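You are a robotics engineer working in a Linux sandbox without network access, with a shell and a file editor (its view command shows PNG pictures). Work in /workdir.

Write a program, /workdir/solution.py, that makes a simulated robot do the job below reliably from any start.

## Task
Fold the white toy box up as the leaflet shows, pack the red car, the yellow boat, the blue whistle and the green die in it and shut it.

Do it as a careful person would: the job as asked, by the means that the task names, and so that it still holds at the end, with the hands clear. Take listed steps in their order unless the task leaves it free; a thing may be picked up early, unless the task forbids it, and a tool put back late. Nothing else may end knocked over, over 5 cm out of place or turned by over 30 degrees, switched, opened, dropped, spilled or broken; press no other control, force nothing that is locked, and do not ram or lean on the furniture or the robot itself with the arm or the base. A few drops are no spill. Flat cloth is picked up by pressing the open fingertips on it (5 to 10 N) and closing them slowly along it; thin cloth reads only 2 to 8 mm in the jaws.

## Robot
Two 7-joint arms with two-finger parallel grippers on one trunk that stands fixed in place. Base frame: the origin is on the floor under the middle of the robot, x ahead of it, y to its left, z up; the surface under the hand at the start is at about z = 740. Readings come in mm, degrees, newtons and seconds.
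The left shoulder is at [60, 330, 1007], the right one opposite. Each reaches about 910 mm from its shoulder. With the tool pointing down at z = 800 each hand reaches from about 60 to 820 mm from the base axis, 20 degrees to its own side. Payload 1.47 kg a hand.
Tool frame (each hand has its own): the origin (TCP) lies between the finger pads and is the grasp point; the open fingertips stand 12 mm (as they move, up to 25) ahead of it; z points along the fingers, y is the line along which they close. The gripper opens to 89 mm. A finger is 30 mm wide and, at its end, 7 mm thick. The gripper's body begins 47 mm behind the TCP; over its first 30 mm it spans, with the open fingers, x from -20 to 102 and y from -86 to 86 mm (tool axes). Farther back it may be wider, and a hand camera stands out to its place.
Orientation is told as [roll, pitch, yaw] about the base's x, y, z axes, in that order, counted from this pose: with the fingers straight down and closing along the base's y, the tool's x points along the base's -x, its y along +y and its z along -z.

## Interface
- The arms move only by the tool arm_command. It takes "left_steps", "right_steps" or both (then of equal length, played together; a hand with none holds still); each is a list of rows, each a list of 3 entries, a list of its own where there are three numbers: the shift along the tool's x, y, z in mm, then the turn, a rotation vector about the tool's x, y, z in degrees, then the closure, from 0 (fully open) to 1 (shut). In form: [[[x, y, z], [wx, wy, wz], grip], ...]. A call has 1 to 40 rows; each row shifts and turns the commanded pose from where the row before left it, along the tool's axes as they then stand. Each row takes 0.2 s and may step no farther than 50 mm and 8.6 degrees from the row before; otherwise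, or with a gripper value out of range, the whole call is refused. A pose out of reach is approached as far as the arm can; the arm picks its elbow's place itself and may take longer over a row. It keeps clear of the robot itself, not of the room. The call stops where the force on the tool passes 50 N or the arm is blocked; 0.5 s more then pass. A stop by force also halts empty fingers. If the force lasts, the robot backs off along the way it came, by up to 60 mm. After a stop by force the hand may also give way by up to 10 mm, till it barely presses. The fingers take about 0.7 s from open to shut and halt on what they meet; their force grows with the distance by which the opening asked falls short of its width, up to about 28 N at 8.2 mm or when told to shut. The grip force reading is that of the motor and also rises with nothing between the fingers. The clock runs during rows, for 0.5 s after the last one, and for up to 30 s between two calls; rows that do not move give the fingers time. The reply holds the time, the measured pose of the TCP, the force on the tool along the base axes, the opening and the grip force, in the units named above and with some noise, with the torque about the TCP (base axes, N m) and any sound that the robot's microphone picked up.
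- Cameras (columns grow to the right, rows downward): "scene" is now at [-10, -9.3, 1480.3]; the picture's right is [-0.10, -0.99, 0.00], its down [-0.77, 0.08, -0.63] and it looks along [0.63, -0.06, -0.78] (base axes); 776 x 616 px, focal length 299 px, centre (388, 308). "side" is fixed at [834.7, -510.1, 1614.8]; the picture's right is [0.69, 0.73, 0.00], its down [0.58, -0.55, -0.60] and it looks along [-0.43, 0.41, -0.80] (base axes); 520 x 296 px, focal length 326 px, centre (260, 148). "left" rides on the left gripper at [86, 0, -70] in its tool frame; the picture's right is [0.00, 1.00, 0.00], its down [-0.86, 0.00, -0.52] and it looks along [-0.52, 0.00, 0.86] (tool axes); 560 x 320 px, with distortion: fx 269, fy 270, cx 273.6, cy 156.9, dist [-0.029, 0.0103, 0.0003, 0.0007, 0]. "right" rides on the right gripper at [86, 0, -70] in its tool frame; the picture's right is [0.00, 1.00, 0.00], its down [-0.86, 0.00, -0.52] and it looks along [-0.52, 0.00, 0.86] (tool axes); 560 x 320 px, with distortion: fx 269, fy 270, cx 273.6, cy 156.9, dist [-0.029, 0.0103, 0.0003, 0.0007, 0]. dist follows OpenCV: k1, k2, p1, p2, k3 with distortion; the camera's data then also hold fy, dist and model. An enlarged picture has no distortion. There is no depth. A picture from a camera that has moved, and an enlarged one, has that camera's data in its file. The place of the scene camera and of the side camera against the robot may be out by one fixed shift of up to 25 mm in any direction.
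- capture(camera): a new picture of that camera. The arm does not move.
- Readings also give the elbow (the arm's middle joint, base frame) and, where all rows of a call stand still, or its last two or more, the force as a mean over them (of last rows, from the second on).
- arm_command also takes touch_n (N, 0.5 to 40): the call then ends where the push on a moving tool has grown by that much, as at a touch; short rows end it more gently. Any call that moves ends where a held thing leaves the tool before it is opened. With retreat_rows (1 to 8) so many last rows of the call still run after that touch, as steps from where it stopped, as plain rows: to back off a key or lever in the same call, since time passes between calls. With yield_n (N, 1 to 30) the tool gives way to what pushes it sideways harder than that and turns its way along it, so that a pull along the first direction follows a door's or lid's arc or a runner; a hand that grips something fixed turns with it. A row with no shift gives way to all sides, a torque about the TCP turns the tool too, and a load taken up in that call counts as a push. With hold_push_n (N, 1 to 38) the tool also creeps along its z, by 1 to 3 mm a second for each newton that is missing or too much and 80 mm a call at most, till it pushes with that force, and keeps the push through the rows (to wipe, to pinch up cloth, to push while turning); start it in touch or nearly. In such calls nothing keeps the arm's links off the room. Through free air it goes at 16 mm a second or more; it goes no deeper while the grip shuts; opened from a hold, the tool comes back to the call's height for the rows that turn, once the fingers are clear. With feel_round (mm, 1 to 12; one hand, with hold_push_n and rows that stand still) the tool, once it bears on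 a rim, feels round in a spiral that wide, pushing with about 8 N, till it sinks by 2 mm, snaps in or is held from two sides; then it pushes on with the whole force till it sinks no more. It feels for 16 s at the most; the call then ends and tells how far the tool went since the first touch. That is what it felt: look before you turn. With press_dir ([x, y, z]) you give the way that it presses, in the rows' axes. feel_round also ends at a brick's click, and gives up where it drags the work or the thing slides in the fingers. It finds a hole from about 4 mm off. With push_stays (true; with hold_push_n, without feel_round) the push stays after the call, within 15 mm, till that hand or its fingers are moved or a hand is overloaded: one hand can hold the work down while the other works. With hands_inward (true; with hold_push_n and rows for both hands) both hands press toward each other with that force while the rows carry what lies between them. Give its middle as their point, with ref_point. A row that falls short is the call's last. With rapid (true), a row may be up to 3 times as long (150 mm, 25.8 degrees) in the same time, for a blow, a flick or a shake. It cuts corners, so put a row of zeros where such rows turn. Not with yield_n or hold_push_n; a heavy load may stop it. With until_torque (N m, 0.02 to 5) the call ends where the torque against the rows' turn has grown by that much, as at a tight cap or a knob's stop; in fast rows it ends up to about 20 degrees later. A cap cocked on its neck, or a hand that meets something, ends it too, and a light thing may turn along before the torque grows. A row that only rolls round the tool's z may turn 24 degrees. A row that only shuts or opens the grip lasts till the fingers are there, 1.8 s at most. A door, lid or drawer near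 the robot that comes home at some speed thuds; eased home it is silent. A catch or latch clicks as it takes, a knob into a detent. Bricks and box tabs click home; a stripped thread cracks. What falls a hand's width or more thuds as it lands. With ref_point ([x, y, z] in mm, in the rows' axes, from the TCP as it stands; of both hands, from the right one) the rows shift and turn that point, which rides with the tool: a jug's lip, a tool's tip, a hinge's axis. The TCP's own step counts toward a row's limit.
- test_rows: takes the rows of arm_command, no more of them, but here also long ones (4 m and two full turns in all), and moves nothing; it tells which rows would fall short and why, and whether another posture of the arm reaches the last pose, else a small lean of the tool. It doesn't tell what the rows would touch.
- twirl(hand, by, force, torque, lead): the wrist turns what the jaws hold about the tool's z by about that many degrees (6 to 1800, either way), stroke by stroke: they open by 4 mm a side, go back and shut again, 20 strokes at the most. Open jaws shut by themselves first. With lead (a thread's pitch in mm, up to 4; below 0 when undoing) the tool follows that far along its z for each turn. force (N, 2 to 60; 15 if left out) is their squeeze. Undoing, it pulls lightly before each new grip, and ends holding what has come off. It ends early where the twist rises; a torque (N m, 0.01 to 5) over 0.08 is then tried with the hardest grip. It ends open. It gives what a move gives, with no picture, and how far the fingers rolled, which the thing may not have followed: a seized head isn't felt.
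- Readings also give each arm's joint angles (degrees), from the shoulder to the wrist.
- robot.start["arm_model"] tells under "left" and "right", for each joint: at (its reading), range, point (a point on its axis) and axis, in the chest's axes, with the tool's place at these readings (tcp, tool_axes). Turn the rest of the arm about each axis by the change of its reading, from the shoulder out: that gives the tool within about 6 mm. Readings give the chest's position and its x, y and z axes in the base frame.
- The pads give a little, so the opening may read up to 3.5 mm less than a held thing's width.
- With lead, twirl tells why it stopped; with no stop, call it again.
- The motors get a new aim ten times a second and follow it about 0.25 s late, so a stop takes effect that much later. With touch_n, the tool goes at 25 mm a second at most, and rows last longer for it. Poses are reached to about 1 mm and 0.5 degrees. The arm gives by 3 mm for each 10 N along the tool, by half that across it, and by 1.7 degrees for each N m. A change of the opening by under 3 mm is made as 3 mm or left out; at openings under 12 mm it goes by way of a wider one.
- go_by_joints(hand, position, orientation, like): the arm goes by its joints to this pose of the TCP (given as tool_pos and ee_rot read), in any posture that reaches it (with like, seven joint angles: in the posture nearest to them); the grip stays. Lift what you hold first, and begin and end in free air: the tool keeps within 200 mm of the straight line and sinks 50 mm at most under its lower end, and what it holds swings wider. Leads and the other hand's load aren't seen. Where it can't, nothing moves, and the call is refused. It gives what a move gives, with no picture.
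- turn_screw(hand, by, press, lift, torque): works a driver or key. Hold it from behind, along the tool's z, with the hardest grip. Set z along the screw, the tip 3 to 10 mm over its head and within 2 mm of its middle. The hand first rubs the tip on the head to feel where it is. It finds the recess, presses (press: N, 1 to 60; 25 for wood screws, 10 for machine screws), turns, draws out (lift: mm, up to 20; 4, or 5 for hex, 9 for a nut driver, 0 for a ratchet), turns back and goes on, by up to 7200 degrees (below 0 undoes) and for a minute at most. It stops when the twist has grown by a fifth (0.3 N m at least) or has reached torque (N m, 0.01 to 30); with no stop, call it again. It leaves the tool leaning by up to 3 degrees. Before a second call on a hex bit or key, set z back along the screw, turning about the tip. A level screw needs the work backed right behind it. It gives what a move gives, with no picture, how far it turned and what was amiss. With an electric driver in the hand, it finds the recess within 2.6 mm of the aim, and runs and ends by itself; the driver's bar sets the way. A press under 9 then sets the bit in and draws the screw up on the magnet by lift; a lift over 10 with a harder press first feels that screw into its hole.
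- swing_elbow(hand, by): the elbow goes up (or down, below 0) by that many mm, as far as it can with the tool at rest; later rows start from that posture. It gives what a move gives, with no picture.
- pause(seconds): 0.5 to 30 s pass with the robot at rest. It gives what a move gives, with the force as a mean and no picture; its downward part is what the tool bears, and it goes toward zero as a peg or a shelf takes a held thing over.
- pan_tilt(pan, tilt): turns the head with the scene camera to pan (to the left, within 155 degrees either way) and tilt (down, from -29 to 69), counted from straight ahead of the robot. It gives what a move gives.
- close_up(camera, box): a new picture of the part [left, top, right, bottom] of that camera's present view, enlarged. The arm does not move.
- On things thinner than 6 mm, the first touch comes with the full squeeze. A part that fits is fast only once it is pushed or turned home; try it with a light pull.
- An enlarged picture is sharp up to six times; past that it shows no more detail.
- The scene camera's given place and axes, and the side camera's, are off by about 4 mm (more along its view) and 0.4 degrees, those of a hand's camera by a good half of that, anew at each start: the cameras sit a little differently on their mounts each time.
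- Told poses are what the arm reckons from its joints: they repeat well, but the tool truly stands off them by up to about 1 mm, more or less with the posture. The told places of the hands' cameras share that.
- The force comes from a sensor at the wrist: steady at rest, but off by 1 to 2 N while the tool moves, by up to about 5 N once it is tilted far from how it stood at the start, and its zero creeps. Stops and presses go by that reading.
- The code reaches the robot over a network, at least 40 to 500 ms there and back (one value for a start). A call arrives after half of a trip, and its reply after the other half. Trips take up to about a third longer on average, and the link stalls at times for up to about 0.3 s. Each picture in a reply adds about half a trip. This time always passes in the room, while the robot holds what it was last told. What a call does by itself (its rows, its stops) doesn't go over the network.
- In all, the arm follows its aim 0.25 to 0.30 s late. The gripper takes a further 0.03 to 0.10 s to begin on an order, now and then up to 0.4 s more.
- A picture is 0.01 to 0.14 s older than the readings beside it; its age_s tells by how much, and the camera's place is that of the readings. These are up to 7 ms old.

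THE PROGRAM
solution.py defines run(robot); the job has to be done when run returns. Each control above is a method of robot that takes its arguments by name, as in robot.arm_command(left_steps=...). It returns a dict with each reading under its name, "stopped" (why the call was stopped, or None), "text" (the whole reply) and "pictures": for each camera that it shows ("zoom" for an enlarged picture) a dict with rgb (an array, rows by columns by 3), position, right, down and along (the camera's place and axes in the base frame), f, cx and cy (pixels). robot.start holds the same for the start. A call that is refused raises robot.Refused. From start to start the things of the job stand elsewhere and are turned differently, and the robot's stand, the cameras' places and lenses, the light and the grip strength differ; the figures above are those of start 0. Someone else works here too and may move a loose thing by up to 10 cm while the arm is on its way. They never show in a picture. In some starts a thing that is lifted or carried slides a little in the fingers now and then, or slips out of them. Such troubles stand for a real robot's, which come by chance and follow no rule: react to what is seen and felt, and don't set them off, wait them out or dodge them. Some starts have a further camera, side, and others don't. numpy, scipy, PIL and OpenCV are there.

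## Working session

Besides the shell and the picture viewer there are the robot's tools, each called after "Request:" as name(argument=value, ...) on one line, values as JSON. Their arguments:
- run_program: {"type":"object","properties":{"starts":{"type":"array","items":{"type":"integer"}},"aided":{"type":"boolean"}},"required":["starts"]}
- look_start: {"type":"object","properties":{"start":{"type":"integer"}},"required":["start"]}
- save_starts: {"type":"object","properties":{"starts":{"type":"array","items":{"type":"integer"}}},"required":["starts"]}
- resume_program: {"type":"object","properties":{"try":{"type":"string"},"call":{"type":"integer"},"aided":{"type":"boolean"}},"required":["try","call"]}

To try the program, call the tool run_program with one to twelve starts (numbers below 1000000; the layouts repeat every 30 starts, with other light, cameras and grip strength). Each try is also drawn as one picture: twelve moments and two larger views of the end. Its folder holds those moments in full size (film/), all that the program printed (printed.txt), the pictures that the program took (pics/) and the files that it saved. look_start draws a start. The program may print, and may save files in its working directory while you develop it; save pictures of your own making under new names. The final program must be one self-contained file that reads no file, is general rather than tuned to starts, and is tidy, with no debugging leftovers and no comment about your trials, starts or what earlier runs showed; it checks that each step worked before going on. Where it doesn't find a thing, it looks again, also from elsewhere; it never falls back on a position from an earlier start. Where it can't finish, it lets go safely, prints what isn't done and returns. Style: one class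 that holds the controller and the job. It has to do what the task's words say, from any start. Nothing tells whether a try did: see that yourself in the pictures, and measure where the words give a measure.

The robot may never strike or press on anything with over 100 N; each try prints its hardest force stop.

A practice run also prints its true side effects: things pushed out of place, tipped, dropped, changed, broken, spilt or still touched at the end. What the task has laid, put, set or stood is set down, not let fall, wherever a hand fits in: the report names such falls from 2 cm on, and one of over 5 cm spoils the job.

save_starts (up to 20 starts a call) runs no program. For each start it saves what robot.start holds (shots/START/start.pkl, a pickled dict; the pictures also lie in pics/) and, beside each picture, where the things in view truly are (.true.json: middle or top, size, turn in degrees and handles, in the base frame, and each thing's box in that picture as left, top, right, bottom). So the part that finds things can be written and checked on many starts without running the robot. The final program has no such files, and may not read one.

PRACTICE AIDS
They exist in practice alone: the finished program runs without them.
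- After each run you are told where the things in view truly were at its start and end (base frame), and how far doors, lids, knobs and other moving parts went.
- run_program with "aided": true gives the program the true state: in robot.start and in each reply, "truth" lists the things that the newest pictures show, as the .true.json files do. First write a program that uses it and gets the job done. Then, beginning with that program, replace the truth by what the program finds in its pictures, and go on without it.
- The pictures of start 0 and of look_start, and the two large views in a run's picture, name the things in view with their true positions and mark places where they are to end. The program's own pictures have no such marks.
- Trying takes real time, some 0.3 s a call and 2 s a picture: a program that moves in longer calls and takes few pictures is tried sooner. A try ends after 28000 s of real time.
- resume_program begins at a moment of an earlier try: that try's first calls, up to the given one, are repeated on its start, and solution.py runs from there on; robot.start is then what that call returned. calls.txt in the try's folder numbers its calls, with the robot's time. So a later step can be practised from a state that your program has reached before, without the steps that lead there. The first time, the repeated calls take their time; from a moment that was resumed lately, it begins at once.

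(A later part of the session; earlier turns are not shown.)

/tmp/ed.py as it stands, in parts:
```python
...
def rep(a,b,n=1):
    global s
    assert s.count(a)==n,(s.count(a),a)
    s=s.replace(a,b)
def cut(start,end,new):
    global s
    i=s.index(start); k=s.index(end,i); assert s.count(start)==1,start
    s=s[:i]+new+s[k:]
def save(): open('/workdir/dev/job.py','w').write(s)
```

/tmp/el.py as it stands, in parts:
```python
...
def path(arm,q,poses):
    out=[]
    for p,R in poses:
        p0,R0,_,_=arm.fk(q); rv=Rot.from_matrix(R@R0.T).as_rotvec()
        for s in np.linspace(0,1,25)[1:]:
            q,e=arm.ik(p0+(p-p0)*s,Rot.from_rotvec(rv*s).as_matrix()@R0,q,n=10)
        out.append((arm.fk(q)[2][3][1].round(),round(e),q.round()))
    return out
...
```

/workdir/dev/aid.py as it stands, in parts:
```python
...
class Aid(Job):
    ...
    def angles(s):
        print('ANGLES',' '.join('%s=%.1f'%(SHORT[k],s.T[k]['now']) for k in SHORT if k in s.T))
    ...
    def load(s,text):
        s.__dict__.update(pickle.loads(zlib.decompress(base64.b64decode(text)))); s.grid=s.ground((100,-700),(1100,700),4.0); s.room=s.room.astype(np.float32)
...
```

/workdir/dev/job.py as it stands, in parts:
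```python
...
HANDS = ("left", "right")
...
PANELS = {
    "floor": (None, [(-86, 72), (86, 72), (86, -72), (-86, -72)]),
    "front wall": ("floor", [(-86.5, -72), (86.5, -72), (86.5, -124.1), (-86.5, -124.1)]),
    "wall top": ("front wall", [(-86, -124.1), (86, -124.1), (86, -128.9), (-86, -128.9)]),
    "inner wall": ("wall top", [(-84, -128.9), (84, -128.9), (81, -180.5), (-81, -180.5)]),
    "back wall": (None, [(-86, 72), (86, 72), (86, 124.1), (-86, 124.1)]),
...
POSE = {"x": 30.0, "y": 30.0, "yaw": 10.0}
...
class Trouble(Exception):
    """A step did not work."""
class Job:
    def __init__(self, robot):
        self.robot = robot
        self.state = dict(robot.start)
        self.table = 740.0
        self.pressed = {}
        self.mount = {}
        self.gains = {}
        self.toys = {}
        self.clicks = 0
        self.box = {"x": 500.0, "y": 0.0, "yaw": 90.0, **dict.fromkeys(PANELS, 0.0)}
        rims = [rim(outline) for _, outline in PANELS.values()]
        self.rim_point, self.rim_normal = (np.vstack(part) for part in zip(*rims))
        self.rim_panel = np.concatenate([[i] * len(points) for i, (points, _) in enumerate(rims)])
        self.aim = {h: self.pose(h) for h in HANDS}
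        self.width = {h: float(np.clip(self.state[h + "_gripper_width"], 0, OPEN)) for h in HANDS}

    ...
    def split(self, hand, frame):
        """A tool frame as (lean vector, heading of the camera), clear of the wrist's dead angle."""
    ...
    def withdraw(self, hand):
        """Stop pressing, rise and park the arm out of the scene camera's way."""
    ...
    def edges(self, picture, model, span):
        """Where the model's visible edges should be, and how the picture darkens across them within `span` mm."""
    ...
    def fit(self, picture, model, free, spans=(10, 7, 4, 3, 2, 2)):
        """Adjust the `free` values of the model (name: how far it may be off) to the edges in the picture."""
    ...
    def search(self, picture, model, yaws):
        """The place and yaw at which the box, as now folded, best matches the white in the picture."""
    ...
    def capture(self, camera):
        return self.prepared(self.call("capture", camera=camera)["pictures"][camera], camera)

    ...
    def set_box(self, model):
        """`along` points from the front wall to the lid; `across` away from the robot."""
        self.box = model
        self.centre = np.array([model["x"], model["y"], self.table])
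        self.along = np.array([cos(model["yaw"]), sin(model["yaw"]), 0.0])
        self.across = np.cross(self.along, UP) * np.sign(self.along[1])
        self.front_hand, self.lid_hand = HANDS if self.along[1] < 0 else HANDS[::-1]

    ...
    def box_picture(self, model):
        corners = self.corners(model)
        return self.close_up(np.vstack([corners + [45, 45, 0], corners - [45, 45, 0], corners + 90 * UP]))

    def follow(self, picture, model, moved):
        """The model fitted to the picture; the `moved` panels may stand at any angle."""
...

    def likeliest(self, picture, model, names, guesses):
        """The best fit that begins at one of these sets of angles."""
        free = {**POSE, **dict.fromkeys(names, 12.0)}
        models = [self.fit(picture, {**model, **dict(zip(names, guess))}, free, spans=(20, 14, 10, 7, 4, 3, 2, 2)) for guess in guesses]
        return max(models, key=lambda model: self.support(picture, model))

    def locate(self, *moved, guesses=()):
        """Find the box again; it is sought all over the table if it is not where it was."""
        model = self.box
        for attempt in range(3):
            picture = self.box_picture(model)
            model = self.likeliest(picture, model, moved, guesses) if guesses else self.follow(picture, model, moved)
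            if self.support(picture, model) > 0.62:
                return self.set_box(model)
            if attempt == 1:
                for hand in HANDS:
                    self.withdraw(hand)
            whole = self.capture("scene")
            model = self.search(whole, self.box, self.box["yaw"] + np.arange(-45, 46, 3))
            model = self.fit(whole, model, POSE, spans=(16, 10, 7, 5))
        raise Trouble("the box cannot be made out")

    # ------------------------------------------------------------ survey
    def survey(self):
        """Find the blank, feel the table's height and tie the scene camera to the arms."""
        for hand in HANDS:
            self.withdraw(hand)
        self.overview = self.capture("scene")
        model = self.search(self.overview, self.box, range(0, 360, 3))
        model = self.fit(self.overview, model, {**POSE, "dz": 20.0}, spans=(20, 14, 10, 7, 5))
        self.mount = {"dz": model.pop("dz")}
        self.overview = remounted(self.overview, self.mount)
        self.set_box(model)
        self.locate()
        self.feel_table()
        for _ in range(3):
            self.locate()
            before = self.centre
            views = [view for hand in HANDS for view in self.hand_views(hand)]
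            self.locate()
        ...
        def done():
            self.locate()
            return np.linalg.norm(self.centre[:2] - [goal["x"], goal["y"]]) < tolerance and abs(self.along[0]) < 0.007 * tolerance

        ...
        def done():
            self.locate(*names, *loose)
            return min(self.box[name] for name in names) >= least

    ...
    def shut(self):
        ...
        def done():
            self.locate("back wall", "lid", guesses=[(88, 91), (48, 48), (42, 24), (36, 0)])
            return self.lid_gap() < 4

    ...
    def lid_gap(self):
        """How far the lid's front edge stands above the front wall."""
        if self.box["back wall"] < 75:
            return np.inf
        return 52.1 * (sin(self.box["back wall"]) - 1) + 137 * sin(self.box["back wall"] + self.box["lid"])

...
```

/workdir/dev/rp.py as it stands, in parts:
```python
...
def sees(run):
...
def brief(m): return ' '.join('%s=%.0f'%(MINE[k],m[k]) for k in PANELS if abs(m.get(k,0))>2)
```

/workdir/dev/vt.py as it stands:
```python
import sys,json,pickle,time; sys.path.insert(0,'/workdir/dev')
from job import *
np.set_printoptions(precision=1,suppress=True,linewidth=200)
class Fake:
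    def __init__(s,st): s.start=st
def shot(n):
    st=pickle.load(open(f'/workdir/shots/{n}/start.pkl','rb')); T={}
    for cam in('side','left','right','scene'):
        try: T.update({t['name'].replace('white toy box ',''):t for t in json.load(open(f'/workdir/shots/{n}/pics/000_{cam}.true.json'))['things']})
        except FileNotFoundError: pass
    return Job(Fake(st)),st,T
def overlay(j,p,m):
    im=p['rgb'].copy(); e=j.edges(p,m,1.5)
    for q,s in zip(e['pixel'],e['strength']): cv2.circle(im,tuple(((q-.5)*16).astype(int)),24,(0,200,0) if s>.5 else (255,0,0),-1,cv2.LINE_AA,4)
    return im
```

Request:
resume_program(try="061_start13", call=92, aided=true)

```text
start 13: the program ran to its end; ended at 131 s after 17 calls; force stops 0; side effects: order box is still touched; order box right side is still touched; picture: runs/062_start13/film.png
truly, at the start (base frame, mm): white toy box middle [416.0, -34.0, 741.0], turned -160.0 degrees; red car middle [420.0, 374.0, 749.0], turned -160.0 degrees; white toy box inside top [416.0, -35.0, 742.0], turned -160.0 degrees; yellow boat middle [664.0, -239.0, 750.0], turned -44.0 degrees; blue whistle middle [324.0, -376.0, 748.0], turned -75.0 degrees; green die middle [499.0, 242.0, 750.0], turned -19.0 degrees; white toy box inner wall middle [363.0, 111.0, 741.0], turned to -0.0 degrees (shut 90.0, open 0.0); white toy box left front ear middle [487.0, 97.0, 741.0], turned to -0.0 degrees (shut 90.0, open 0.0); white toy box wall top middle [373.0, 85.0, 741.0], turned to -0.0 degrees (shut 90.0, open 0.0); white toy box right lid wing middle [387.0, -254.0, 741.0], turned to 0.0 degrees (shut 90.0, open 0.0); white toy box lid middle [482.0, -215.0, 741.0], turned to 0.0 degrees (shut 90.0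, open 0.0); white toy box front wall middle [382.0, 58.0, 741.0], turned to -0.0 degrees (shut 90.0, open 0.0); white toy box right back ear middle [345.0, -164.0, 741.0], turned to 0.0 degrees (shut 90.0, open 0.0); white toy box back wall middle [450.0, -127.0, 741.0], turned to -0.0 degrees (shut 90.0, open 0.0); white toy box lid flap middle [513.0, -300.0, 741.0], turned to 0.0 degrees (shut 90.0, open 0.0); white toy box left side middle [521.0, 4.0, 741.0], turned to -0.0 degrees (shut 90.0, open 0.0)
truly, at the end (base frame, mm): white toy box middle [417.0, -34.0, 741.0], turned -160.0 degrees; red car middle [420.0, 374.0, 749.0], turned -160.0 degrees; white toy box inside top [417.0, -35.0, 742.0], turned -160.0 degrees; yellow boat middle [684.0, -277.0, 750.0], turned -45.0 degrees; blue whistle middle [324.0, -376.0, 748.0], turned -75.0 degrees; green die middle [533.0, 286.0, 750.0], turned -20.0 degrees; white toy box right side middle [312.0, -72.0, 741.0], turned to -0.0 degrees (shut 90.0, open 0.0); white toy box front wall middle [383.0, 58.0, 741.0], turned to 0.0 degrees (shut 90.0, open 0.0); white toy box left front ear middle [488.0, 97.0, 741.0], turned to 0.0 degrees (shut 90.0, open 0.0); white toy box left side middle [522.0, 4.0, 741.0], turned to 0.1 degrees (shut 90.0, open 0.0); white toy box right back ear middle [345.0, -164.0, 741.0], turned to 0.0 degrees (shut 90.0, open 0.0); white toy box wall top middle [374.0, 85.0, 741.0], turned to -0.0 degrees (shut 90.0, open 0.0); white toy box inner wall middle [364.0, 111.0, 741.0], turned to -0.0 degrees (shut 90.0, open 0.0); white toy box right front ear middle [278.0, 21.0, 741.0], turned to 0.0 degrees (shut 90.0, open 0.0); white toy box back wall middle [450.0, -126.0, 741.0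], turned to 0.1 degrees (shut 90.0, open 0.0); white toy box left back ear middle [555.0, -87.0, 741.0], turned to 0.0 degrees (shut 90.0, open 0.0)
truly, parts that move: white toy box inner wall turns from 90 (shut) to 0 (open) degrees: -0 at the start, -0 to -0 on the way, -0 at the end; white toy box left front ear turns from 90 (shut) to 0 (open) degrees: -0 at the start, -0 to -0 on the way, 0 at the end; white toy box wall top turns from 90 (shut) to 0 (open) degrees: -0 at the start, -0 to -0 on the way, -0 at the end; white toy box right lid wing turns from 90 (shut) to 0 (open) degrees: 0 at the start, 0 to 0 on the way, 0 at the end; white toy box lid turns from 90 (shut) to 0 (open) degrees: 0 at the start, 0 to 0 on the way, -0 at the end; white toy box front wall turns from 90 (shut) to 0 (open) degrees: -0 at the start, -0 to 0.1 on the way, 0 at the end; white toy box right back ear turns from 90 (shut) to 0 (open) degrees: 0 at the start, 0 to 0 on the way, 0 at the end; white toy box back wall turns from 90 (shut) to 0 (open) degrees: -0 at the start, -0 to 0.1 on the way, 0.1 at the end
[-20.9, -10.8, 25.3] [-0.11, 0.14, -0.05] [0.3, -0.9, -159.6] [ 280.9 -107.5  740.6]
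ANGLES Rs=-0.0 Ls=0.1 fw=0.0 top=-0.0 in=-0.0 bw=0.1 Lfe=0.0 Rfe=0.0 Lbe=0.0 Rbe=0.0
```

```bash
cd /workdir && cat runs/062_start13/log.txt | cut -c1-170
```

```text
[-28.7, -11.3, 80.5, 160.5, 28.1, 23.9, 5.3] [41.9, -261.0, 1296.1] [ 276.6 -108.9  740.3]
1 117s close_up L[-5  2 36] R[ 0 -2  4]  box[416 -34 741] -160/0  [('3.36 times; it has an f, cx and cy of it', '')]
  SEE 1 scene 0.99 [417.  -34.8 290.3] err[ 1.  -0.8  0.3] 
2 118s r[-157.4   20.9   -1.4] w0.0 e261 L[-4  2 36] R[ 0 -2  4]  box[417 -34 741] -160/0  
[-0.1, -1.6, 3.6] [0.0, -0.01, 0.02] [0.1, 0.1, -159.7] [ 276.6 -108.9  740.3]
3 119s r[-156.9   20.8   -1.5] w0.0 e261 L[-4  2 37] R[-2 -2  6]    
[-2.2, -1.5, 5.6] [0.02, 0.0, -0.02] [0.1, 0.0, -159.7] [ 277.  -108.6  740.2]
4 120s r[-156.5   20.9   -1.3] w0.0 e261 L[-4  1 36] R[-3 -2  6]    
[-3.3, -1.7, 6.4] [0.01, 0.01, 0.0] [0.1, 0.0, -159.7] [ 277.4 -108.6  740.4]
5 121s r[-155.2   21.2   -1.1] w0.0 e261 L[-4  2 36] R[-3 -2  7]    
[-2.9, -2.0, 7.3] [0.01, -0.03, 0.01] [0.1, 0.0, -159.6] [ 278.7 -108.4  740.6]
6 121s r[-155.2   21.2   -1.1] w0.0 e261 L[-4  2 36] R[-3 -2  6]    
[-2.8, -1.8, 6.1] [0.02, -0.02, 0.0] [0.1, 0.0, -159.6] [ 278.7 -108.4  740.6]
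7 122s r[-154.8   20.9   -1.1] w0.0 e261 L[-3  0 35] R[-3 -3  7]    
[-3.3, -3.1, 7.1] [0.01, -0.04, -0.02] [0.2, 0.0, -159.7] [ 279.  -108.1  740.6]
8 123s r[-153.3   21.2   -1.3] w0.0 e262 L[-3  0 36] R[-4 -2  7]    
[-3.7, -1.8, 6.8] [0.03, 0.02, 0.0] [0.1, 0.0, -159.7] [ 280.5 -107.8  740.4]
9 124s r[-153.3   21.2   -1.3] w0.0 e261 L[-3  0 35] R[-5 -5 10]    
[-4.9, -4.6, 9.8] [-0.04, -0.03, -0.04] [0.2, -0.1, -159.7] [ 280.5 -107.8  740.4]
10 125s r[-153.4   21.2   -1.3] w0.0 e261 L[-2  0 35] R[-8 -5 13]    
[-7.9, -5.4, 13.2] [-0.04, 0.0, -0.04] [0.3, -0.2, -159.7] [ 280.5 -107.8  740.4]
11 126s r[-153.4   21.2   -1.3] w0.0 e261 L[-2  0 35] R[-8 -5 13]    
[-7.9, -5.1, 12.7] [-0.09, -0.03, -0.05] [0.3, -0.2, -159.7] [ 280.5 -107.8  740.4]
12 126s r[-153.3   21.2   -1.2] w0.0 e261 L[-2  0 35] R[-11  -6  16]    
[-11.3, -5.9, 15.5] [-0.07, 0.02, -0.03] [0.3, -0.4, -159.6] [ 280.5 -107.9  740.5]
13 127s r[-153.3   21.2   -1.2] w0.0 e262 L[-2  0 35] R[-15  -7  19]    
[-14.9, -6.7, 19.2] [-0.07, 0.07, -0.03] [0.3, -0.5, -159.5] [ 280.6 -107.8  740.5]
14 128s r[-153.2   21.2   -1.2] w0.0 e261 L[-2  0 35] R[-15  -9  20]    
[-14.9, -8.7, 19.9] [-0.12, 0.08, -0.03] [0.3, -0.6, -159.6] [ 280.6 -107.8  740.5]
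15 129s r[-153.1   21.2   -1.2] w0.0 e261 L[-2  0 34] R[-18 -10  23]    
[-18.0, -10.4, 23.0] [-0.12, 0.1, -0.06] [0.4, -0.7, -159.6] [ 280.7 -107.8  740.5]
16 130s r[-153.    21.2   -1.2] w0.0 e259 L[-2  0 34] R[-18 -10  23]    
[-17.9, -10.4, 23.3] [-0.12, 0.07, -0.05] [0.3, -0.7, -159.7] [ 280.8 -107.7  740.5]
17 130s r[-152.8   21.1   -1.1] w0.0 e259 L[-1  0 34] R[-21 -11  25]    
[-20.9, -10.8, 25.3] [-0.11, 0.14, -0.05] [0.3, -0.9, -159.6] [ 280.9 -107.5  740.6]
ANGLES Rs=-0.0 Ls=0.1 fw=0.0 top=-0.0 in=-0.0 bw=0.1 Lfe=0.0 Rfe=0.0 Lbe=0.0 Rbe=0.0
```

```bash
cd /workdir && ls runs/061_start13/pics | head -5; python3 - <<'EOF'
import cv2,glob,numpy as np
a=cv2.imread(sorted(glob.glob('runs/061_start13/pics/*scene*.png'))[-1]); b=cv2.imread('runs/061_start13/room.png'); 
print(a.shape,b.shape)
b=cv2.resize(np.clip(b*2.0,0,255).astype(np.uint8),None,fx=616/b.shape[0],fy=616/b.shape[0])
cv2.imwrite('/tmp/a.png',np.hstack([a,b]))
EOF
python3 - <<'EOF'
import json,glob
t=json.load(open(glob.glob('/workdir/shots/13/pics/*scene*.true.json')[0]))
for x in (t if isinstance(t,list) else t.get('things',t)):
    if 'toy box' not in x['name']: print({k:v for k,v in x.items() if k!='box'})
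EOF
```

```text
000_left.json
000_left.png
000_right.json
000_right.png
000_scene.json
(616, 776, 3) (250, 350, 3)
{'name': 'red car', 'centre': [420.0, 374.0, 749.0], 'size': [52.0, 28.0, 19.0], 'yaw': -160.0, 'tilt': 0, 'foot_top_z': [740.0, 759.0]}
{'name': 'yellow boat', 'centre': [664.0, -239.0, 750.0], 'size': [55.0, 26.0, 20.0], 'yaw': -44.0, 'tilt': 0, 'foot_top_z': [740.0, 760.0]}
{'name': 'blue whistle', 'centre': [324.0, -376.0, 748.0], 'size': [48.0, 24.0, 17.0], 'yaw': -75.0, 'tilt': 0, 'foot_top_z': [740.0, 757.0]}
{'name': 'green die', 'centre': [499.0, 242.0, 750.0], 'size': [20.0, 20.0, 20.0], 'yaw': -19.0, 'tilt': 0, 'foot_top_z': [740.0, 760.0]}
```

View /tmp/a.png

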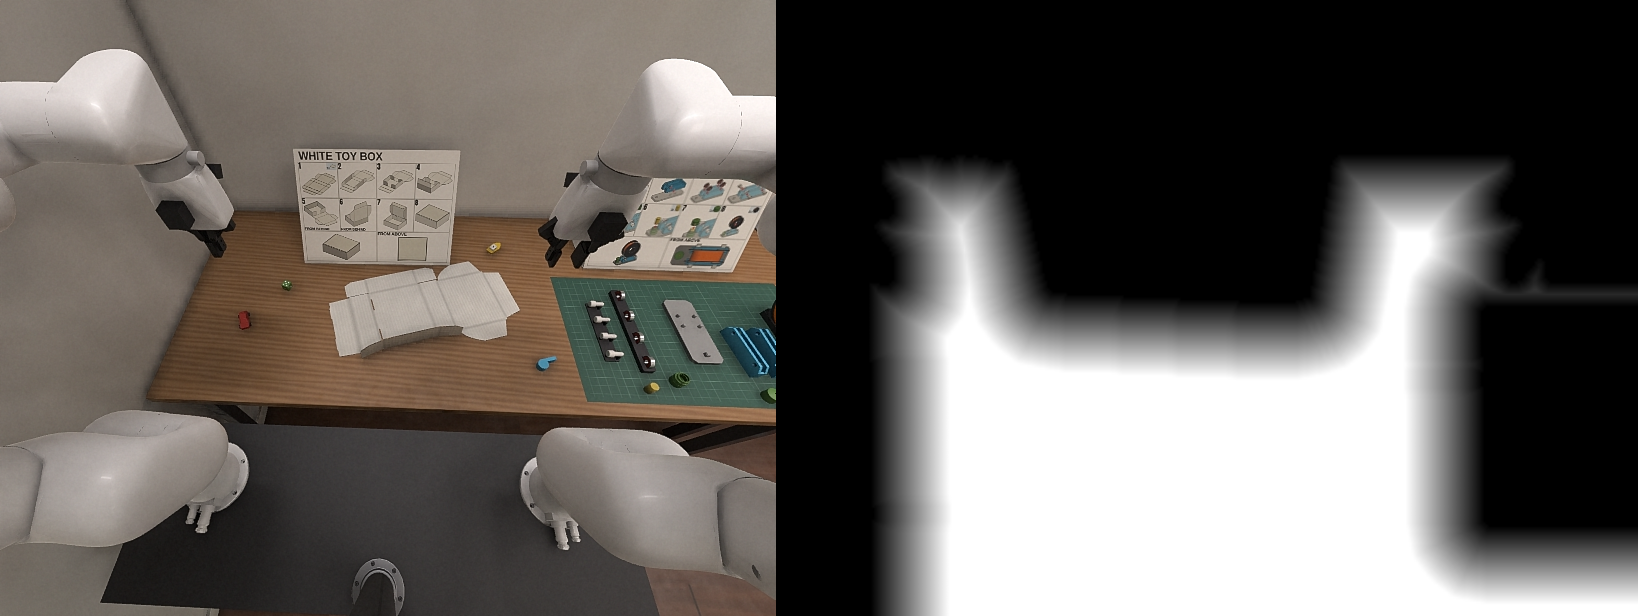

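```bash
cd /workdir && cat > /tmp/e.py <<'EOF'
import re,glob,numpy as np
for d in sorted(glob.glob('runs/061*')+glob.glob('runs/059*')):
    L=open(d+'/log.txt').read().split('\n'); st=0; E={}; sup=[]; last=None; hv=[]
    for l in L:
        if l.startswith('STEP'): st=int(l.split()[1])
        m=re.match(r'\s+SEE (\d+) (\w+) ([\d.]+) \[.*?\] (?:err\[(.*?)\])?',l)
        if m:
            if m[2]!='scene': hv.append('%s %s [%s]'%(m[2][0],m[3],m[4])); continue
            if st>0 and st not in(5,16): sup.append(float(m[3]))
            if m[4] and float(m[3])>.8 and st>0: E.setdefault(0 if st<2 else 1 if st<11 else 2,[]).append([float(v) for v in m[4].split()])
    print(d[5:],{k:np.mean(v,0).round(1).tolist() for k,v in E.items()},'min sup',sorted(sup)[:5]); print('     ',hv)
EOF
python3 /tmp/e.py; cat dev/rp.py; cat /tmp/s3.py
```

```text
059_start0 {0: [-0.5, -0.1, -0.4], 1: [-0.1, -0.2, -0.3], 2: [-0.6, 0.1, 0.2]} min sup [0.79, 0.8, 0.8, 0.81, 0.85]
      ['l 0.97 [-2.7  2.1 -0.4]', 'l 0.97 [ 0.9 -2.8 -0.5]', 'r 0.97 [-1.4 -2.8 -0.6]', 'r 0.97 [-0.6  3.7 -0.7]']
059_start1 {0: [-0.6, -0.5, -0.1]} min sup [0.97, 0.97, 0.97, 0.97, 0.97]
      ['l 0.97 [-0.9  0.2 -0.3]', 'l 0.97 [ 1.4 -0.8 -0.3]', 'r 0.97 [-0.9 -2.  -0.3]', 'r 0.96 [-3.8  1.3 -0.2]']
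059_start2 {0: [0.8, 0.4, 0.1], 1: [1.5, 0.8, -0.3], 2: [1.1, 0.5, -0.1]} min sup [0.77, 0.77, 0.78, 0.79, 0.79]
      ['l 0.97 [1.1 4.  0.4]', 'l 0.97 [ 1.5 -1.3  0.2]', 'r 0.96 [ 0.  -4.7  0.2]', 'r 0.96 [0.7 3.6 0.1]']
059_start3 {0: [0.0, -0.1, 0.3]} min sup [0.98, 0.98, 0.98, 0.98, 0.98]
      ['l 0.97 [-2.4  3.6  0.3]', 'l 0.97 [ 4.1 -3.7  0.2]', 'r 0.97 [-3.3 -0.1  0.1]', 'r 0.96 [ 1.  -0.5 -0. ]']
059_start5 {0: [-0.4, 1.4, 0.0], 1: [-0.7, 1.4, -0.0], 2: [-0.8, 1.6, 0.5]} min sup [0.44, 0.45, 0.45, 0.45, 0.45]
      ['l 0.94 [-3.3  1.4 -0.3]', 'l 0.96 [ 0.6  1.4 -0.3]', 'r 0.96 [ 3.3 -3.  -0.4]', 'r 0.96 [-3.   5.2 -0.3]']
059_start6 {0: [1.4, 1.4, 0.1], 1: [1.5, 1.8, -0.3], 2: [1.1, 1.9, -0.1]} min sup [0.71, 0.72, 0.74, 0.78, 0.78]
      ['l 0.97 [-1.1 -1.3 -0.2]', 'l 0.96 [ 2.6  5.2 -0.2]', 'r 0.97 [-1.5  5.  -0.4]', 'r 0.96 [ 5.4 -2.1 -0.5]']
059_start8 {0: [-1.2, -0.2, 0.4], 1: [-0.6, -0.6, 0.1], 2: [-0.9, 0.0, 0.2]} min sup [0.44, 0.44, 0.45, 0.45, 0.45]
      ['l 0.97 [-1.6 -2.1  0.3]', 'l 0.97 [ 0.5 -0.5  0.3]', 'r 0.97 [0.6 0.9 0.4]', 'r 0.96 [-2.9  1.   0.5]']
059_start9 {0: [0.2, -0.0, 0.0]} min sup [0.75, 0.75, 0.75, 0.76, 0.76]
      ['l 0.96 [ 0.1 -4.2 -0.5]', 'l 0.97 [-0.6  4.4 -0.5]', 'r 0.95 [-0.1 -4.7 -0.2]', 'r 0.96 [ 0.5  3.8 -0.1]']
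061_start1 {0: [-1.1, -0.8, 0.0], 1: [-0.9, -0.4, 0.1], 2: [-0.7, -0.3, 0.1]} min sup [0.88, 0.88, 0.89, 0.9, 0.9]
      ['l 0.99 [-0.8  0.5 -0.3]', 'l 0.99 [ 0.9 -0.2 -0.3]', 'r 0.99 [-1.  -1.7 -0.3]', 'r 0.99 [-4.2  1.3 -0.2]']
061_start10 {0: [0.1, 1.5, 0.0], 1: [0.3, 1.8, -0.2], 2: [-0.1, 2.5, -0.3]} min sup [0.87, 0.89, 0.89, 0.89, 0.89]
      ['l 0.99 [-1.7 -1.2 -0.3]', 'l 0.99 [ 0.9  3.7 -0.3]', 'r 1.00 [-0.   1.9 -0.5]', 'r 0.99 [ 0.7  1.7 -0.5]']
061_start11 {0: [-0.6, -0.2, 0.1], 1: [-0.3, 0.0, 0.1]} min sup [0.17, 0.17, 0.17, 0.18, 0.28]
      ['l 1.00 [-0.2 -4.7 -0.1]', 'l 0.99 [ 0.4  3.4 -0.1]', 'r 1.00 [-4.2 -0.3 -0.2]', 'r 0.99 [ 2.4  1.5 -0.4]']
061_start13 {0: [0.6, -0.2, 0.2], 1: [0.3, -0.8, 0.6]} min sup [0.86, 0.86, 0.87, 0.87, 0.88]
      ['l 1.00 [-0.5 -0.3  0.5]', 'l 0.98 [ 2.  -0.   0.5]', 'r 1.00 [0.7 0.8 0.2]', 'r 0.99 [ 0.6 -2.6  0.1]']
061_start15 {0: [-0.9, 0.9, 0.0], 1: [-0.5, 1.0, 0.3], 2: [-1.1, 0.9, 0.1]} min sup [0.89, 0.89, 0.89, 0.9, 0.9]
      ['l 0.96 [-2.2 -2.7  0.4]', 'l 0.99 [0.9 4.  0.4]', 'r 0.96 [-1.8 -2.7  0.5]', 'r 0.97 [-0.9  4.5  0.5]']
061_start17 {0: [-0.9, 0.2, -0.2], 1: [-0.7, 0.4, -0.0], 2: [-1.1, -0.1, 0.1]} min sup [0.88, 0.89, 0.93, 0.93, 0.93]
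      ['l 0.98 [ 1.3 -2.3  0.1]', 'l 1.00 [-4.9  0.2  0.1]', 'r 0.99 [-2.2  1.7  0. ]', 'r 1.00 [ 2.4 -0.2 -0. ]']
061_start19 {0: [0.2, 0.7, 0.1], 1: [0.2, 0.8, -0.1], 2: [-0.3, 1.4, 0.0]} min sup [0.9, 0.9, 0.9, 0.91, 0.91]
      ['l 0.99 [-2.3  0.2  0.6]', 'l 0.98 [0.6 1.2 0.5]', 'r 0.99 [ 1.2 -2.3  0.3]', 'r 0.99 [0.3 2.6 0.2]']
061_start3 {0: [0.5, 0.1, 0.0], 1: [0.4, -0.3, -0.1], 2: [0.5, 0.5, 0.2]} min sup [0.58, 0.58, 0.58, 0.58, 0.58]
      ['l 0.99 [-1.6  3.3  0.3]', 'l 0.99 [ 4.7 -3.5  0.2]', 'r 0.99 [-3.1  0.   0.1]', 'r 0.99 [ 1.4 -0.3 -0. ]']
061_start5 {0: [-0.5, 1.0, 0.0], 1: [-0.5, 1.0, -0.3], 2: [-0.8, 1.2, 0.1]} min sup [0.9, 0.9, 0.91, 0.92, 0.92]
      ['l 0.97 [-3.1  1.3 -0.4]', 'l 0.99 [ 0.5  1.1 -0.3]', 'r 0.98 [ 3.1 -3.6 -0.4]', 'r 0.99 [-2.9  4.8 -0.3]']
061_start7 {0: [0.2, -0.3, -0.0], 1: [0.1, -0.4, -0.0], 2: [-0.1, 0.1, 0.4]} min sup [0.89, 0.91, 0.91, 0.91, 0.92]
      ['l 0.99 [-1.6 -2.1  0.2]', 'l 0.99 [2.8 1.2 0.2]', 'r 1.00 [-3.3 -4.9  0.3]', 'r 0.99 [2.3 3.8 0.3]']
061_start8 {0: [-1.4, -0.6, 0.3], 1: [-0.8, -0.3, 0.3], 2: [-0.3, 0.1, 0.2]} min sup [0.21, 0.24, 0.85, 0.89, 0.9]
      ['l 0.99 [-2.6 -2.8  0.3]', 'l 0.99 [-0.6 -1.5  0.3]', 'r 0.99 [-0.4  0.4  0.4]', 'r 0.98 [-3.9  0.1  0.5]']
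061_start9 {0: [0.2, -0.0, -0.1], 1: [-0.1, 0.3, -0.1], 2: [-0.3, 0.1, -0.2]} min sup [0.9, 0.91, 0.93, 0.93, 0.93]
      ['l 0.98 [ 0.5 -3.9 -0.5]', 'l 0.99 [ 0.1  4.8 -0.5]', 'r 0.97 [ 0.6 -4.6 -0.2]', 'r 0.98 [ 1.   3.4 -0.1]']
"""offline: replay the SEE pictures of a run"""
import sys,re,glob,json,pickle,zlib,base64; sys.path.insert(0,'/workdir/dev')
from vt import *
MINE={'floor':'tilt','front wall':'fw','wall top':'top','inner wall':'in','back wall':'bw','lid':'lid','flap':'flap','near side':'ns','far side':'fs','near front ear':'nfe','far front ear':'ffe','near back ear':'nbe','far back ear':'fbe','near wing':'nw','far wing':'fw_'}
BACK={v:k for k,v in MINE.items()}
def sees(run):
    d='/workdir/runs/'+run; j,st,_=shot(0)
    j.__dict__.update(pickle.loads(zlib.decompress(base64.b64decode(open(sorted(glob.glob(d+'/state*.txt'))[0]).read()))))
    for h in HANDS:
        j.state[h+'_tool_pos']=[400,SHOULDER[h][1]*.95,1040]; j.state[h+'_ee_rot']=[0,0,180]; j.state[h+'_elbow']=[60,SHOULDER[h][1],1300]
    pics=[f for f in sorted(glob.glob(d+'/pics/*.png')) if '/000_' not in f]
    calls=[int(l.split()[0]) for l in open(d+'/calls.txt') if l.split()[-1] in('capture','close_up')]
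    pic=dict(zip(calls,pics)); T={}; out=[]; step=-1; parked={'l':True,'r':True}; ctrl=''
    for l in open(d+'/log.txt'):
        if l.startswith('STEP'): step=int(l.split()[1])
        if re.match(r'\d+ ',l):
            T.update({k:float(v) for k,v in re.findall(r'(\w+)=(-?\d+)',l)})
            m=re.match(r'\d+ \d+s( \w+)? ([lr])\[',l)
            if m: parked[m[2]]=m[1]==' go_by_joints' and '27' in l.split(']')[0][-7:]
        m=re.match(r'  SEE (\d+) scene ([\d.]+) \[([^]]*)\]',l)
        if m and step>0 and int(m[1]) in pic:
            model={**dict.fromkeys(PANELS,0.),**dict(zip(POSE,map(float,m[3].split()))),**{BACK[k]:float(v) for k,v in re.findall(r'(\w+)=(-?\d+)',l)}}
            s=np.sin(np.radians(model['yaw']))>0
            nf={'L':'near' if s else 'far','R':'far' if s else 'near'}
            truth={}
            for k,v in T.items():
                name={'fw':'front wall','top':'wall top','in':'inner wall','bw':'back wall','lid':'lid','flap':'flap'}.get(k) or (k[0] in nf and nf[k[0]]+{'s':' side','fe':' front ear','be':' back ear','w':' wing'}[k[1:]])
                if name: truth[name]=v
            out.append(dict(n=int(m[1]),step=step,model=model,truth=truth,parked=all(parked.values()),file=pic[int(m[1])]))
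    return j,out
def load(j,f):
    p=json.load(open(f[:-3]+'json')); p['rgb']=cv2.imread(f)[:,:,::-1].copy()
    return j.prepared(p,'scene')
def brief(m): return ' '.join('%s=%.0f'%(MINE[k],m[k]) for k in PANELS if abs(m.get(k,0))>2)
import sys; sys.path.insert(0,'/workdir/dev')
from rp import *
for run in ['059_start%d'%i for i in (0,2,5,6,8)]:
    j,S=sees(run); last=None
    for s in S:
        if s['step'] in(5,15) and s['parked'] and abs(s['model']['x']-500)<200:
            names,g=(('back wall','lid'),[(88, 91), (48, 48), (42, 24), (36, 0)]) if s['step']==15 else (("front wall", "wall top", "inner wall"),[(0, 0, 0), (0, 40, 40), (52, 50, 50), (90, 90, 90)])
            tr={**dict.fromkeys(PANELS,0.),**s['truth']}; key=[round(tr[k]/8) for k in names]
            if key==last: continue
            last=key; p=load(j,s['file']); m=j.likeliest(p,s['model'],names,g)
            print(run,s['n'],[tr[k] for k in names],np.array([m[k] for k in names]),'%.2f'%j.support(p,m),np.array([m[k]-s['model'][k] for k in POSE]))
```

```bash
cd /workdir && cp dev/job.py dev/job_061.py && cat /tmp/ed.py && cat > /tmp/p1.py <<'EOF'
exec(open('/tmp/ed.py').read())
cut('    def likeliest(', '    # ------------------------------------------------------------ survey', '''    def likeliest(self, picture, model, names, guesses):
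        """The best fit that begins at one of these sets of angles."""
        def merit(model, span=1.5):
            return (self.edges(picture, model, span)["strength"] - 0.5).sum()

        models = sorted(({**model, **dict(zip(names, guess))} for guess in guesses), key=lambda model: -merit(model, 4))
        free = {**POSE, **dict.fromkeys(names, 12.0)}
        return max((self.fit(picture, model, free, spans=(14, 10, 7, 4, 3, 2, 2)) for model in models[:4]), key=merit)

    def look(self, model, moved, guesses):
        """How well a new picture bears out the model once it is fitted, and that model."""
        picture = self.box_picture(model)
        for _ in range(3):
            model = self.likeliest(picture, model, moved, guesses) if guesses else self.follow(picture, model, moved)
            if (support := self.support(picture, model)) > 0.8:
                break
            model = self.fit(picture, model, POSE, spans=(16, 10, 7, 5))
            moved = moved if guesses else (*moved, *(name for name in ("back wall", "lid") if name not in moved))
        return support, model

    def locate(self, *moved, guesses=()):
        """Find the box again. If it is not where and as expected, it is sought all over the table, also as last seen."""
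        looks = [self.look(self.box, moved, guesses)]
        for model in (self.box, self.seen, self.box):
            if max(support for support, _ in looks) > (0.8 if len(looks) < 3 else 0.65):
                break
            if len(looks) == 3:
                for hand in HANDS:
                    self.withdraw(hand)
            whole = self.capture("scene")
            model = self.search(whole, model, model["yaw"] + np.arange(-45, 46, 3))
            looks.append(self.look(self.fit(whole, model, POSE, spans=(16, 10, 7, 5)), moved, guesses))
        support, model = max(looks, key=lambda look: look[0])
        if support <= 0.65:
            raise Trouble("the box cannot be made out")
        self.seen = dict(model)
        self.set_box(model)

''')
rep('''**dict.fromkeys(PANELS, 0.0)}
        rims''','''**dict.fromkeys(PANELS, 0.0)}
        self.seen = dict(self.box)
        rims''')
rep('''guesses=[(88, 91), (48, 48), (42, 24), (36, 0)])''','''guesses=[(wall, lid) for wall in (10, 22, 29, 36, 43, 50, 88) for lid in range(0, 94, 4)])''')
save()
EOF
python3 /tmp/p1.py && cat > /tmp/s4.py <<'EOF'
import sys,time; sys.path.insert(0,'/workdir/dev')
from rp import *
G=[(wall, lid) for wall in (10, 22, 29, 36, 43, 50, 88) for lid in range(0, 94, 4)]
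for run in sys.argv[1:]:
    j,S=sees(run); last=None; done=set()
    for s in S[::-1]:
        if s['step']==(16 if run[:3]>'060' else 15) and s['n'] not in done:
            done.add(s['n']); names=('back wall','lid')
            tr={**dict.fromkeys(PANELS,0.),**s['truth']}; key=[round(tr[k]/8) for k in names]
            if key==last: continue
            last=key; p=load(j,s['file']); t=time.time(); m=j.likeliest(p,s['model'],names,G); j.box=m
            print(run,s['n'],[tr[k] for k in names],np.array([m[k] for k in names]),'%.2f'%j.support(p,m),np.array([m[k]-s['model'][k] for k in POSE]),'gap %.1f'%j.lid_gap(),'%.0fs'%(time.time()-t),flush=True)
EOF
(python3 /tmp/s4.py 061_start{1,10,15,17,19} > /tmp/o1 & python3 /tmp/s4.py 061_start{5,7,8,9} 059_start{5,8} > /tmp/o2; wait; cat /tmp/o1 /tmp/o2)
```

```text
s=open('/workdir/dev/job.py').read()
def rep(a,b,n=1):
    global s
    assert s.count(a)==n,(s.count(a),a)
    s=s.replace(a,b)
def cut(start,end,new):
    global s
    i=s.index(start); k=s.index(end,i); assert s.count(start)==1,start
    s=s[:i]+new+s[k:]
def save(): open('/workdir/dev/job.py','w').write(s)
061_start1 444 [36.0, 91.0] [87.8 91.1] 1.00 [ 0.2 -0.2 -0.1] gap 2.4 6s
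061_start1 427 [36.0, 0.0] [36.5 -1.1] 0.91 [ 0.2 -0.   0. ] gap inf 6s
061_start10 641 [44.0, 36.0] [43.3 37.2] 0.89 [-0.2 -0.6 -0.2] gap inf 6s
061_start10 626 [38.0, 0.0] [37.9 -0.3] 0.91 [-0.1  0.  -0.1] gap inf 6s
061_start15 456 [90.0, 92.0] [87.1 92. ] 1.00 [0.2 0.2 0.1] gap 2.1 6s
061_start15 438 [37.0, 0.0] [36.6 -0.2] 0.92 [ 0.4  0.1 -0. ] gap inf 6s
061_start17 503 [37.0, 15.0] [35.4 16.4] 0.92 [-0.1  5.6  0.1] gap inf 6s
061_start17 461 [35.0, -0.0] [34.4 -0.2] 0.96 [0.3 0.1 0.1] gap inf 6s
061_start19 492 [90.0, 94.0] [88.  91.2] 0.99 [ 0.3 -0.6 -0.1] gap 2.0 6s
061_start19 483 [90.0, 90.0] [88.2 90.3] 0.99 [ 0.4 -0.6 -0.2] gap 3.6 6s
061_start19 465 [36.0, 0.0] [35.5 -0.2] 0.94 [ 0.4 -0.3 -0.1] gap inf 6s
061_start5 469 [34.0, 90.0] [88.5 90. ] 1.00 [ 0.1 -0.4 -0.2] gap 3.6 6s
061_start5 451 [34.0, -0.0] [33.7 -0.1] 0.93 [ 0.2 -0.1 -0. ] gap inf 6s
061_start7 552 [3.0, 14.0] [ 3.3 15. ] 0.90 [-0.5 -5.6 -0.2] gap inf 6s
061_start7 534 [37.0, 17.0] [36.3 17.7] 0.90 [ 0.1 -0.4 -0. ] gap inf 6s
061_start7 520 [34.0, 17.0] [32.9 17.5] 0.90 [ 0.2 -0.4 -0.1] gap inf 6s
061_start7 493 [4.0, 15.0] [ 3.5 15.1] 0.91 [ 0.3 -0.2  0. ] gap inf 6s
061_start7 475 [36.0, 15.0] [36.7 15.6] 0.90 [ 0.1 -0.3  0.1] gap inf 6s
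061_start7 433 [35.0, -0.0] [34.  0.] 0.93 [ 0.4 -0.2 -0. ] gap inf 5s
061_start8 603 [88.0, 88.0] [87.5 88.4] 0.83 [ 0.2  0.  -0. ] gap 9.6 5s
061_start8 485 [36.0, -1.0] [32.7  2.6] 0.85 [ 0.5 -0.   0. ] gap inf 5s
061_start9 494 [36.0, 91.0] [87.4 91.1] 1.00 [0.1 0.3 0.1] gap 3.7 6s
061_start9 449 [36.0, 0.0] [35.6  0.3] 0.97 [ 0.1  0.2 -0. ] gap inf 6s
059_start5 448 [90.0, 48.0] [89.6 92. ] 0.45 [-1.4 -0.1  0.2] gap -3.9 6s
059_start5 408 [36.0, 0.0] [35.8 -0.4] 0.93 [ 0.1 -0.3 -0.1] gap inf 5s
059_start8 481 [90.0, 50.0] [85.8 92.2] 0.45 [0.9 0.  0. ] gap 4.7 5s
059_start8 451 [36.0, -0.0] [35.3 -0.6] 0.94 [ 0.3 -0.  -0.1] gap inf 5s
```

```bash
cd /workdir && cat > /tmp/s5.py <<'EOF'
import sys,time; sys.path.insert(0,'/workdir/dev')
from rp import *
j,S=sees('059_start5'); s=[s for s in S if s['n']==448][-1]; p=load(j,s['file'])
R=[]
for bw in range(30,92,4):
    for lid in range(30,94,4):
        m={**s['model'],'back wall':bw,'lid':lid}; R.append(((j.edges(p,m,4)['strength']-.5).sum(),bw,lid))
R.sort(reverse=True); print(R[:8])
m=j.fit(p,{**s['model'],'back wall':R[0][1],'lid':R[0][2]},{**POSE,'back wall':12,'lid':12}); print(brief(m),j.support(p,m))
im=p['rgb'].copy(); e=j.edges(p,m,1.5)
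for q,w in zip(e['pixel'],e['strength']): cv2.circle(im,tuple(((q-.5)*16).astype(int)),24,(0,200,0) if w>.5 else (255,0,0),-1,cv2.LINE_AA,4)
cv2.imwrite('/tmp/a.png',im[:,:,::-1])
EOF
python3 /tmp/s5.py
```

```text
[(np.float32(44.576584), 90, 82), (np.float32(43.05238), 82, 86), (np.float32(43.047516), 86, 86), (np.float32(36.796314), 82, 82), (np.float32(36.62621), 86, 50), (np.float32(36.470524), 78, 90), (np.float32(35.573086), 74, 66), (np.float32(34.25928), 78, 62)]
fw=89 top=90 in=90 bw=95 lid=78 flap=89 ns=91 nfe=90 nbe=87 nw=90 fs=90 ffe=90 fbe=87 fw_=88 0.3920009
```

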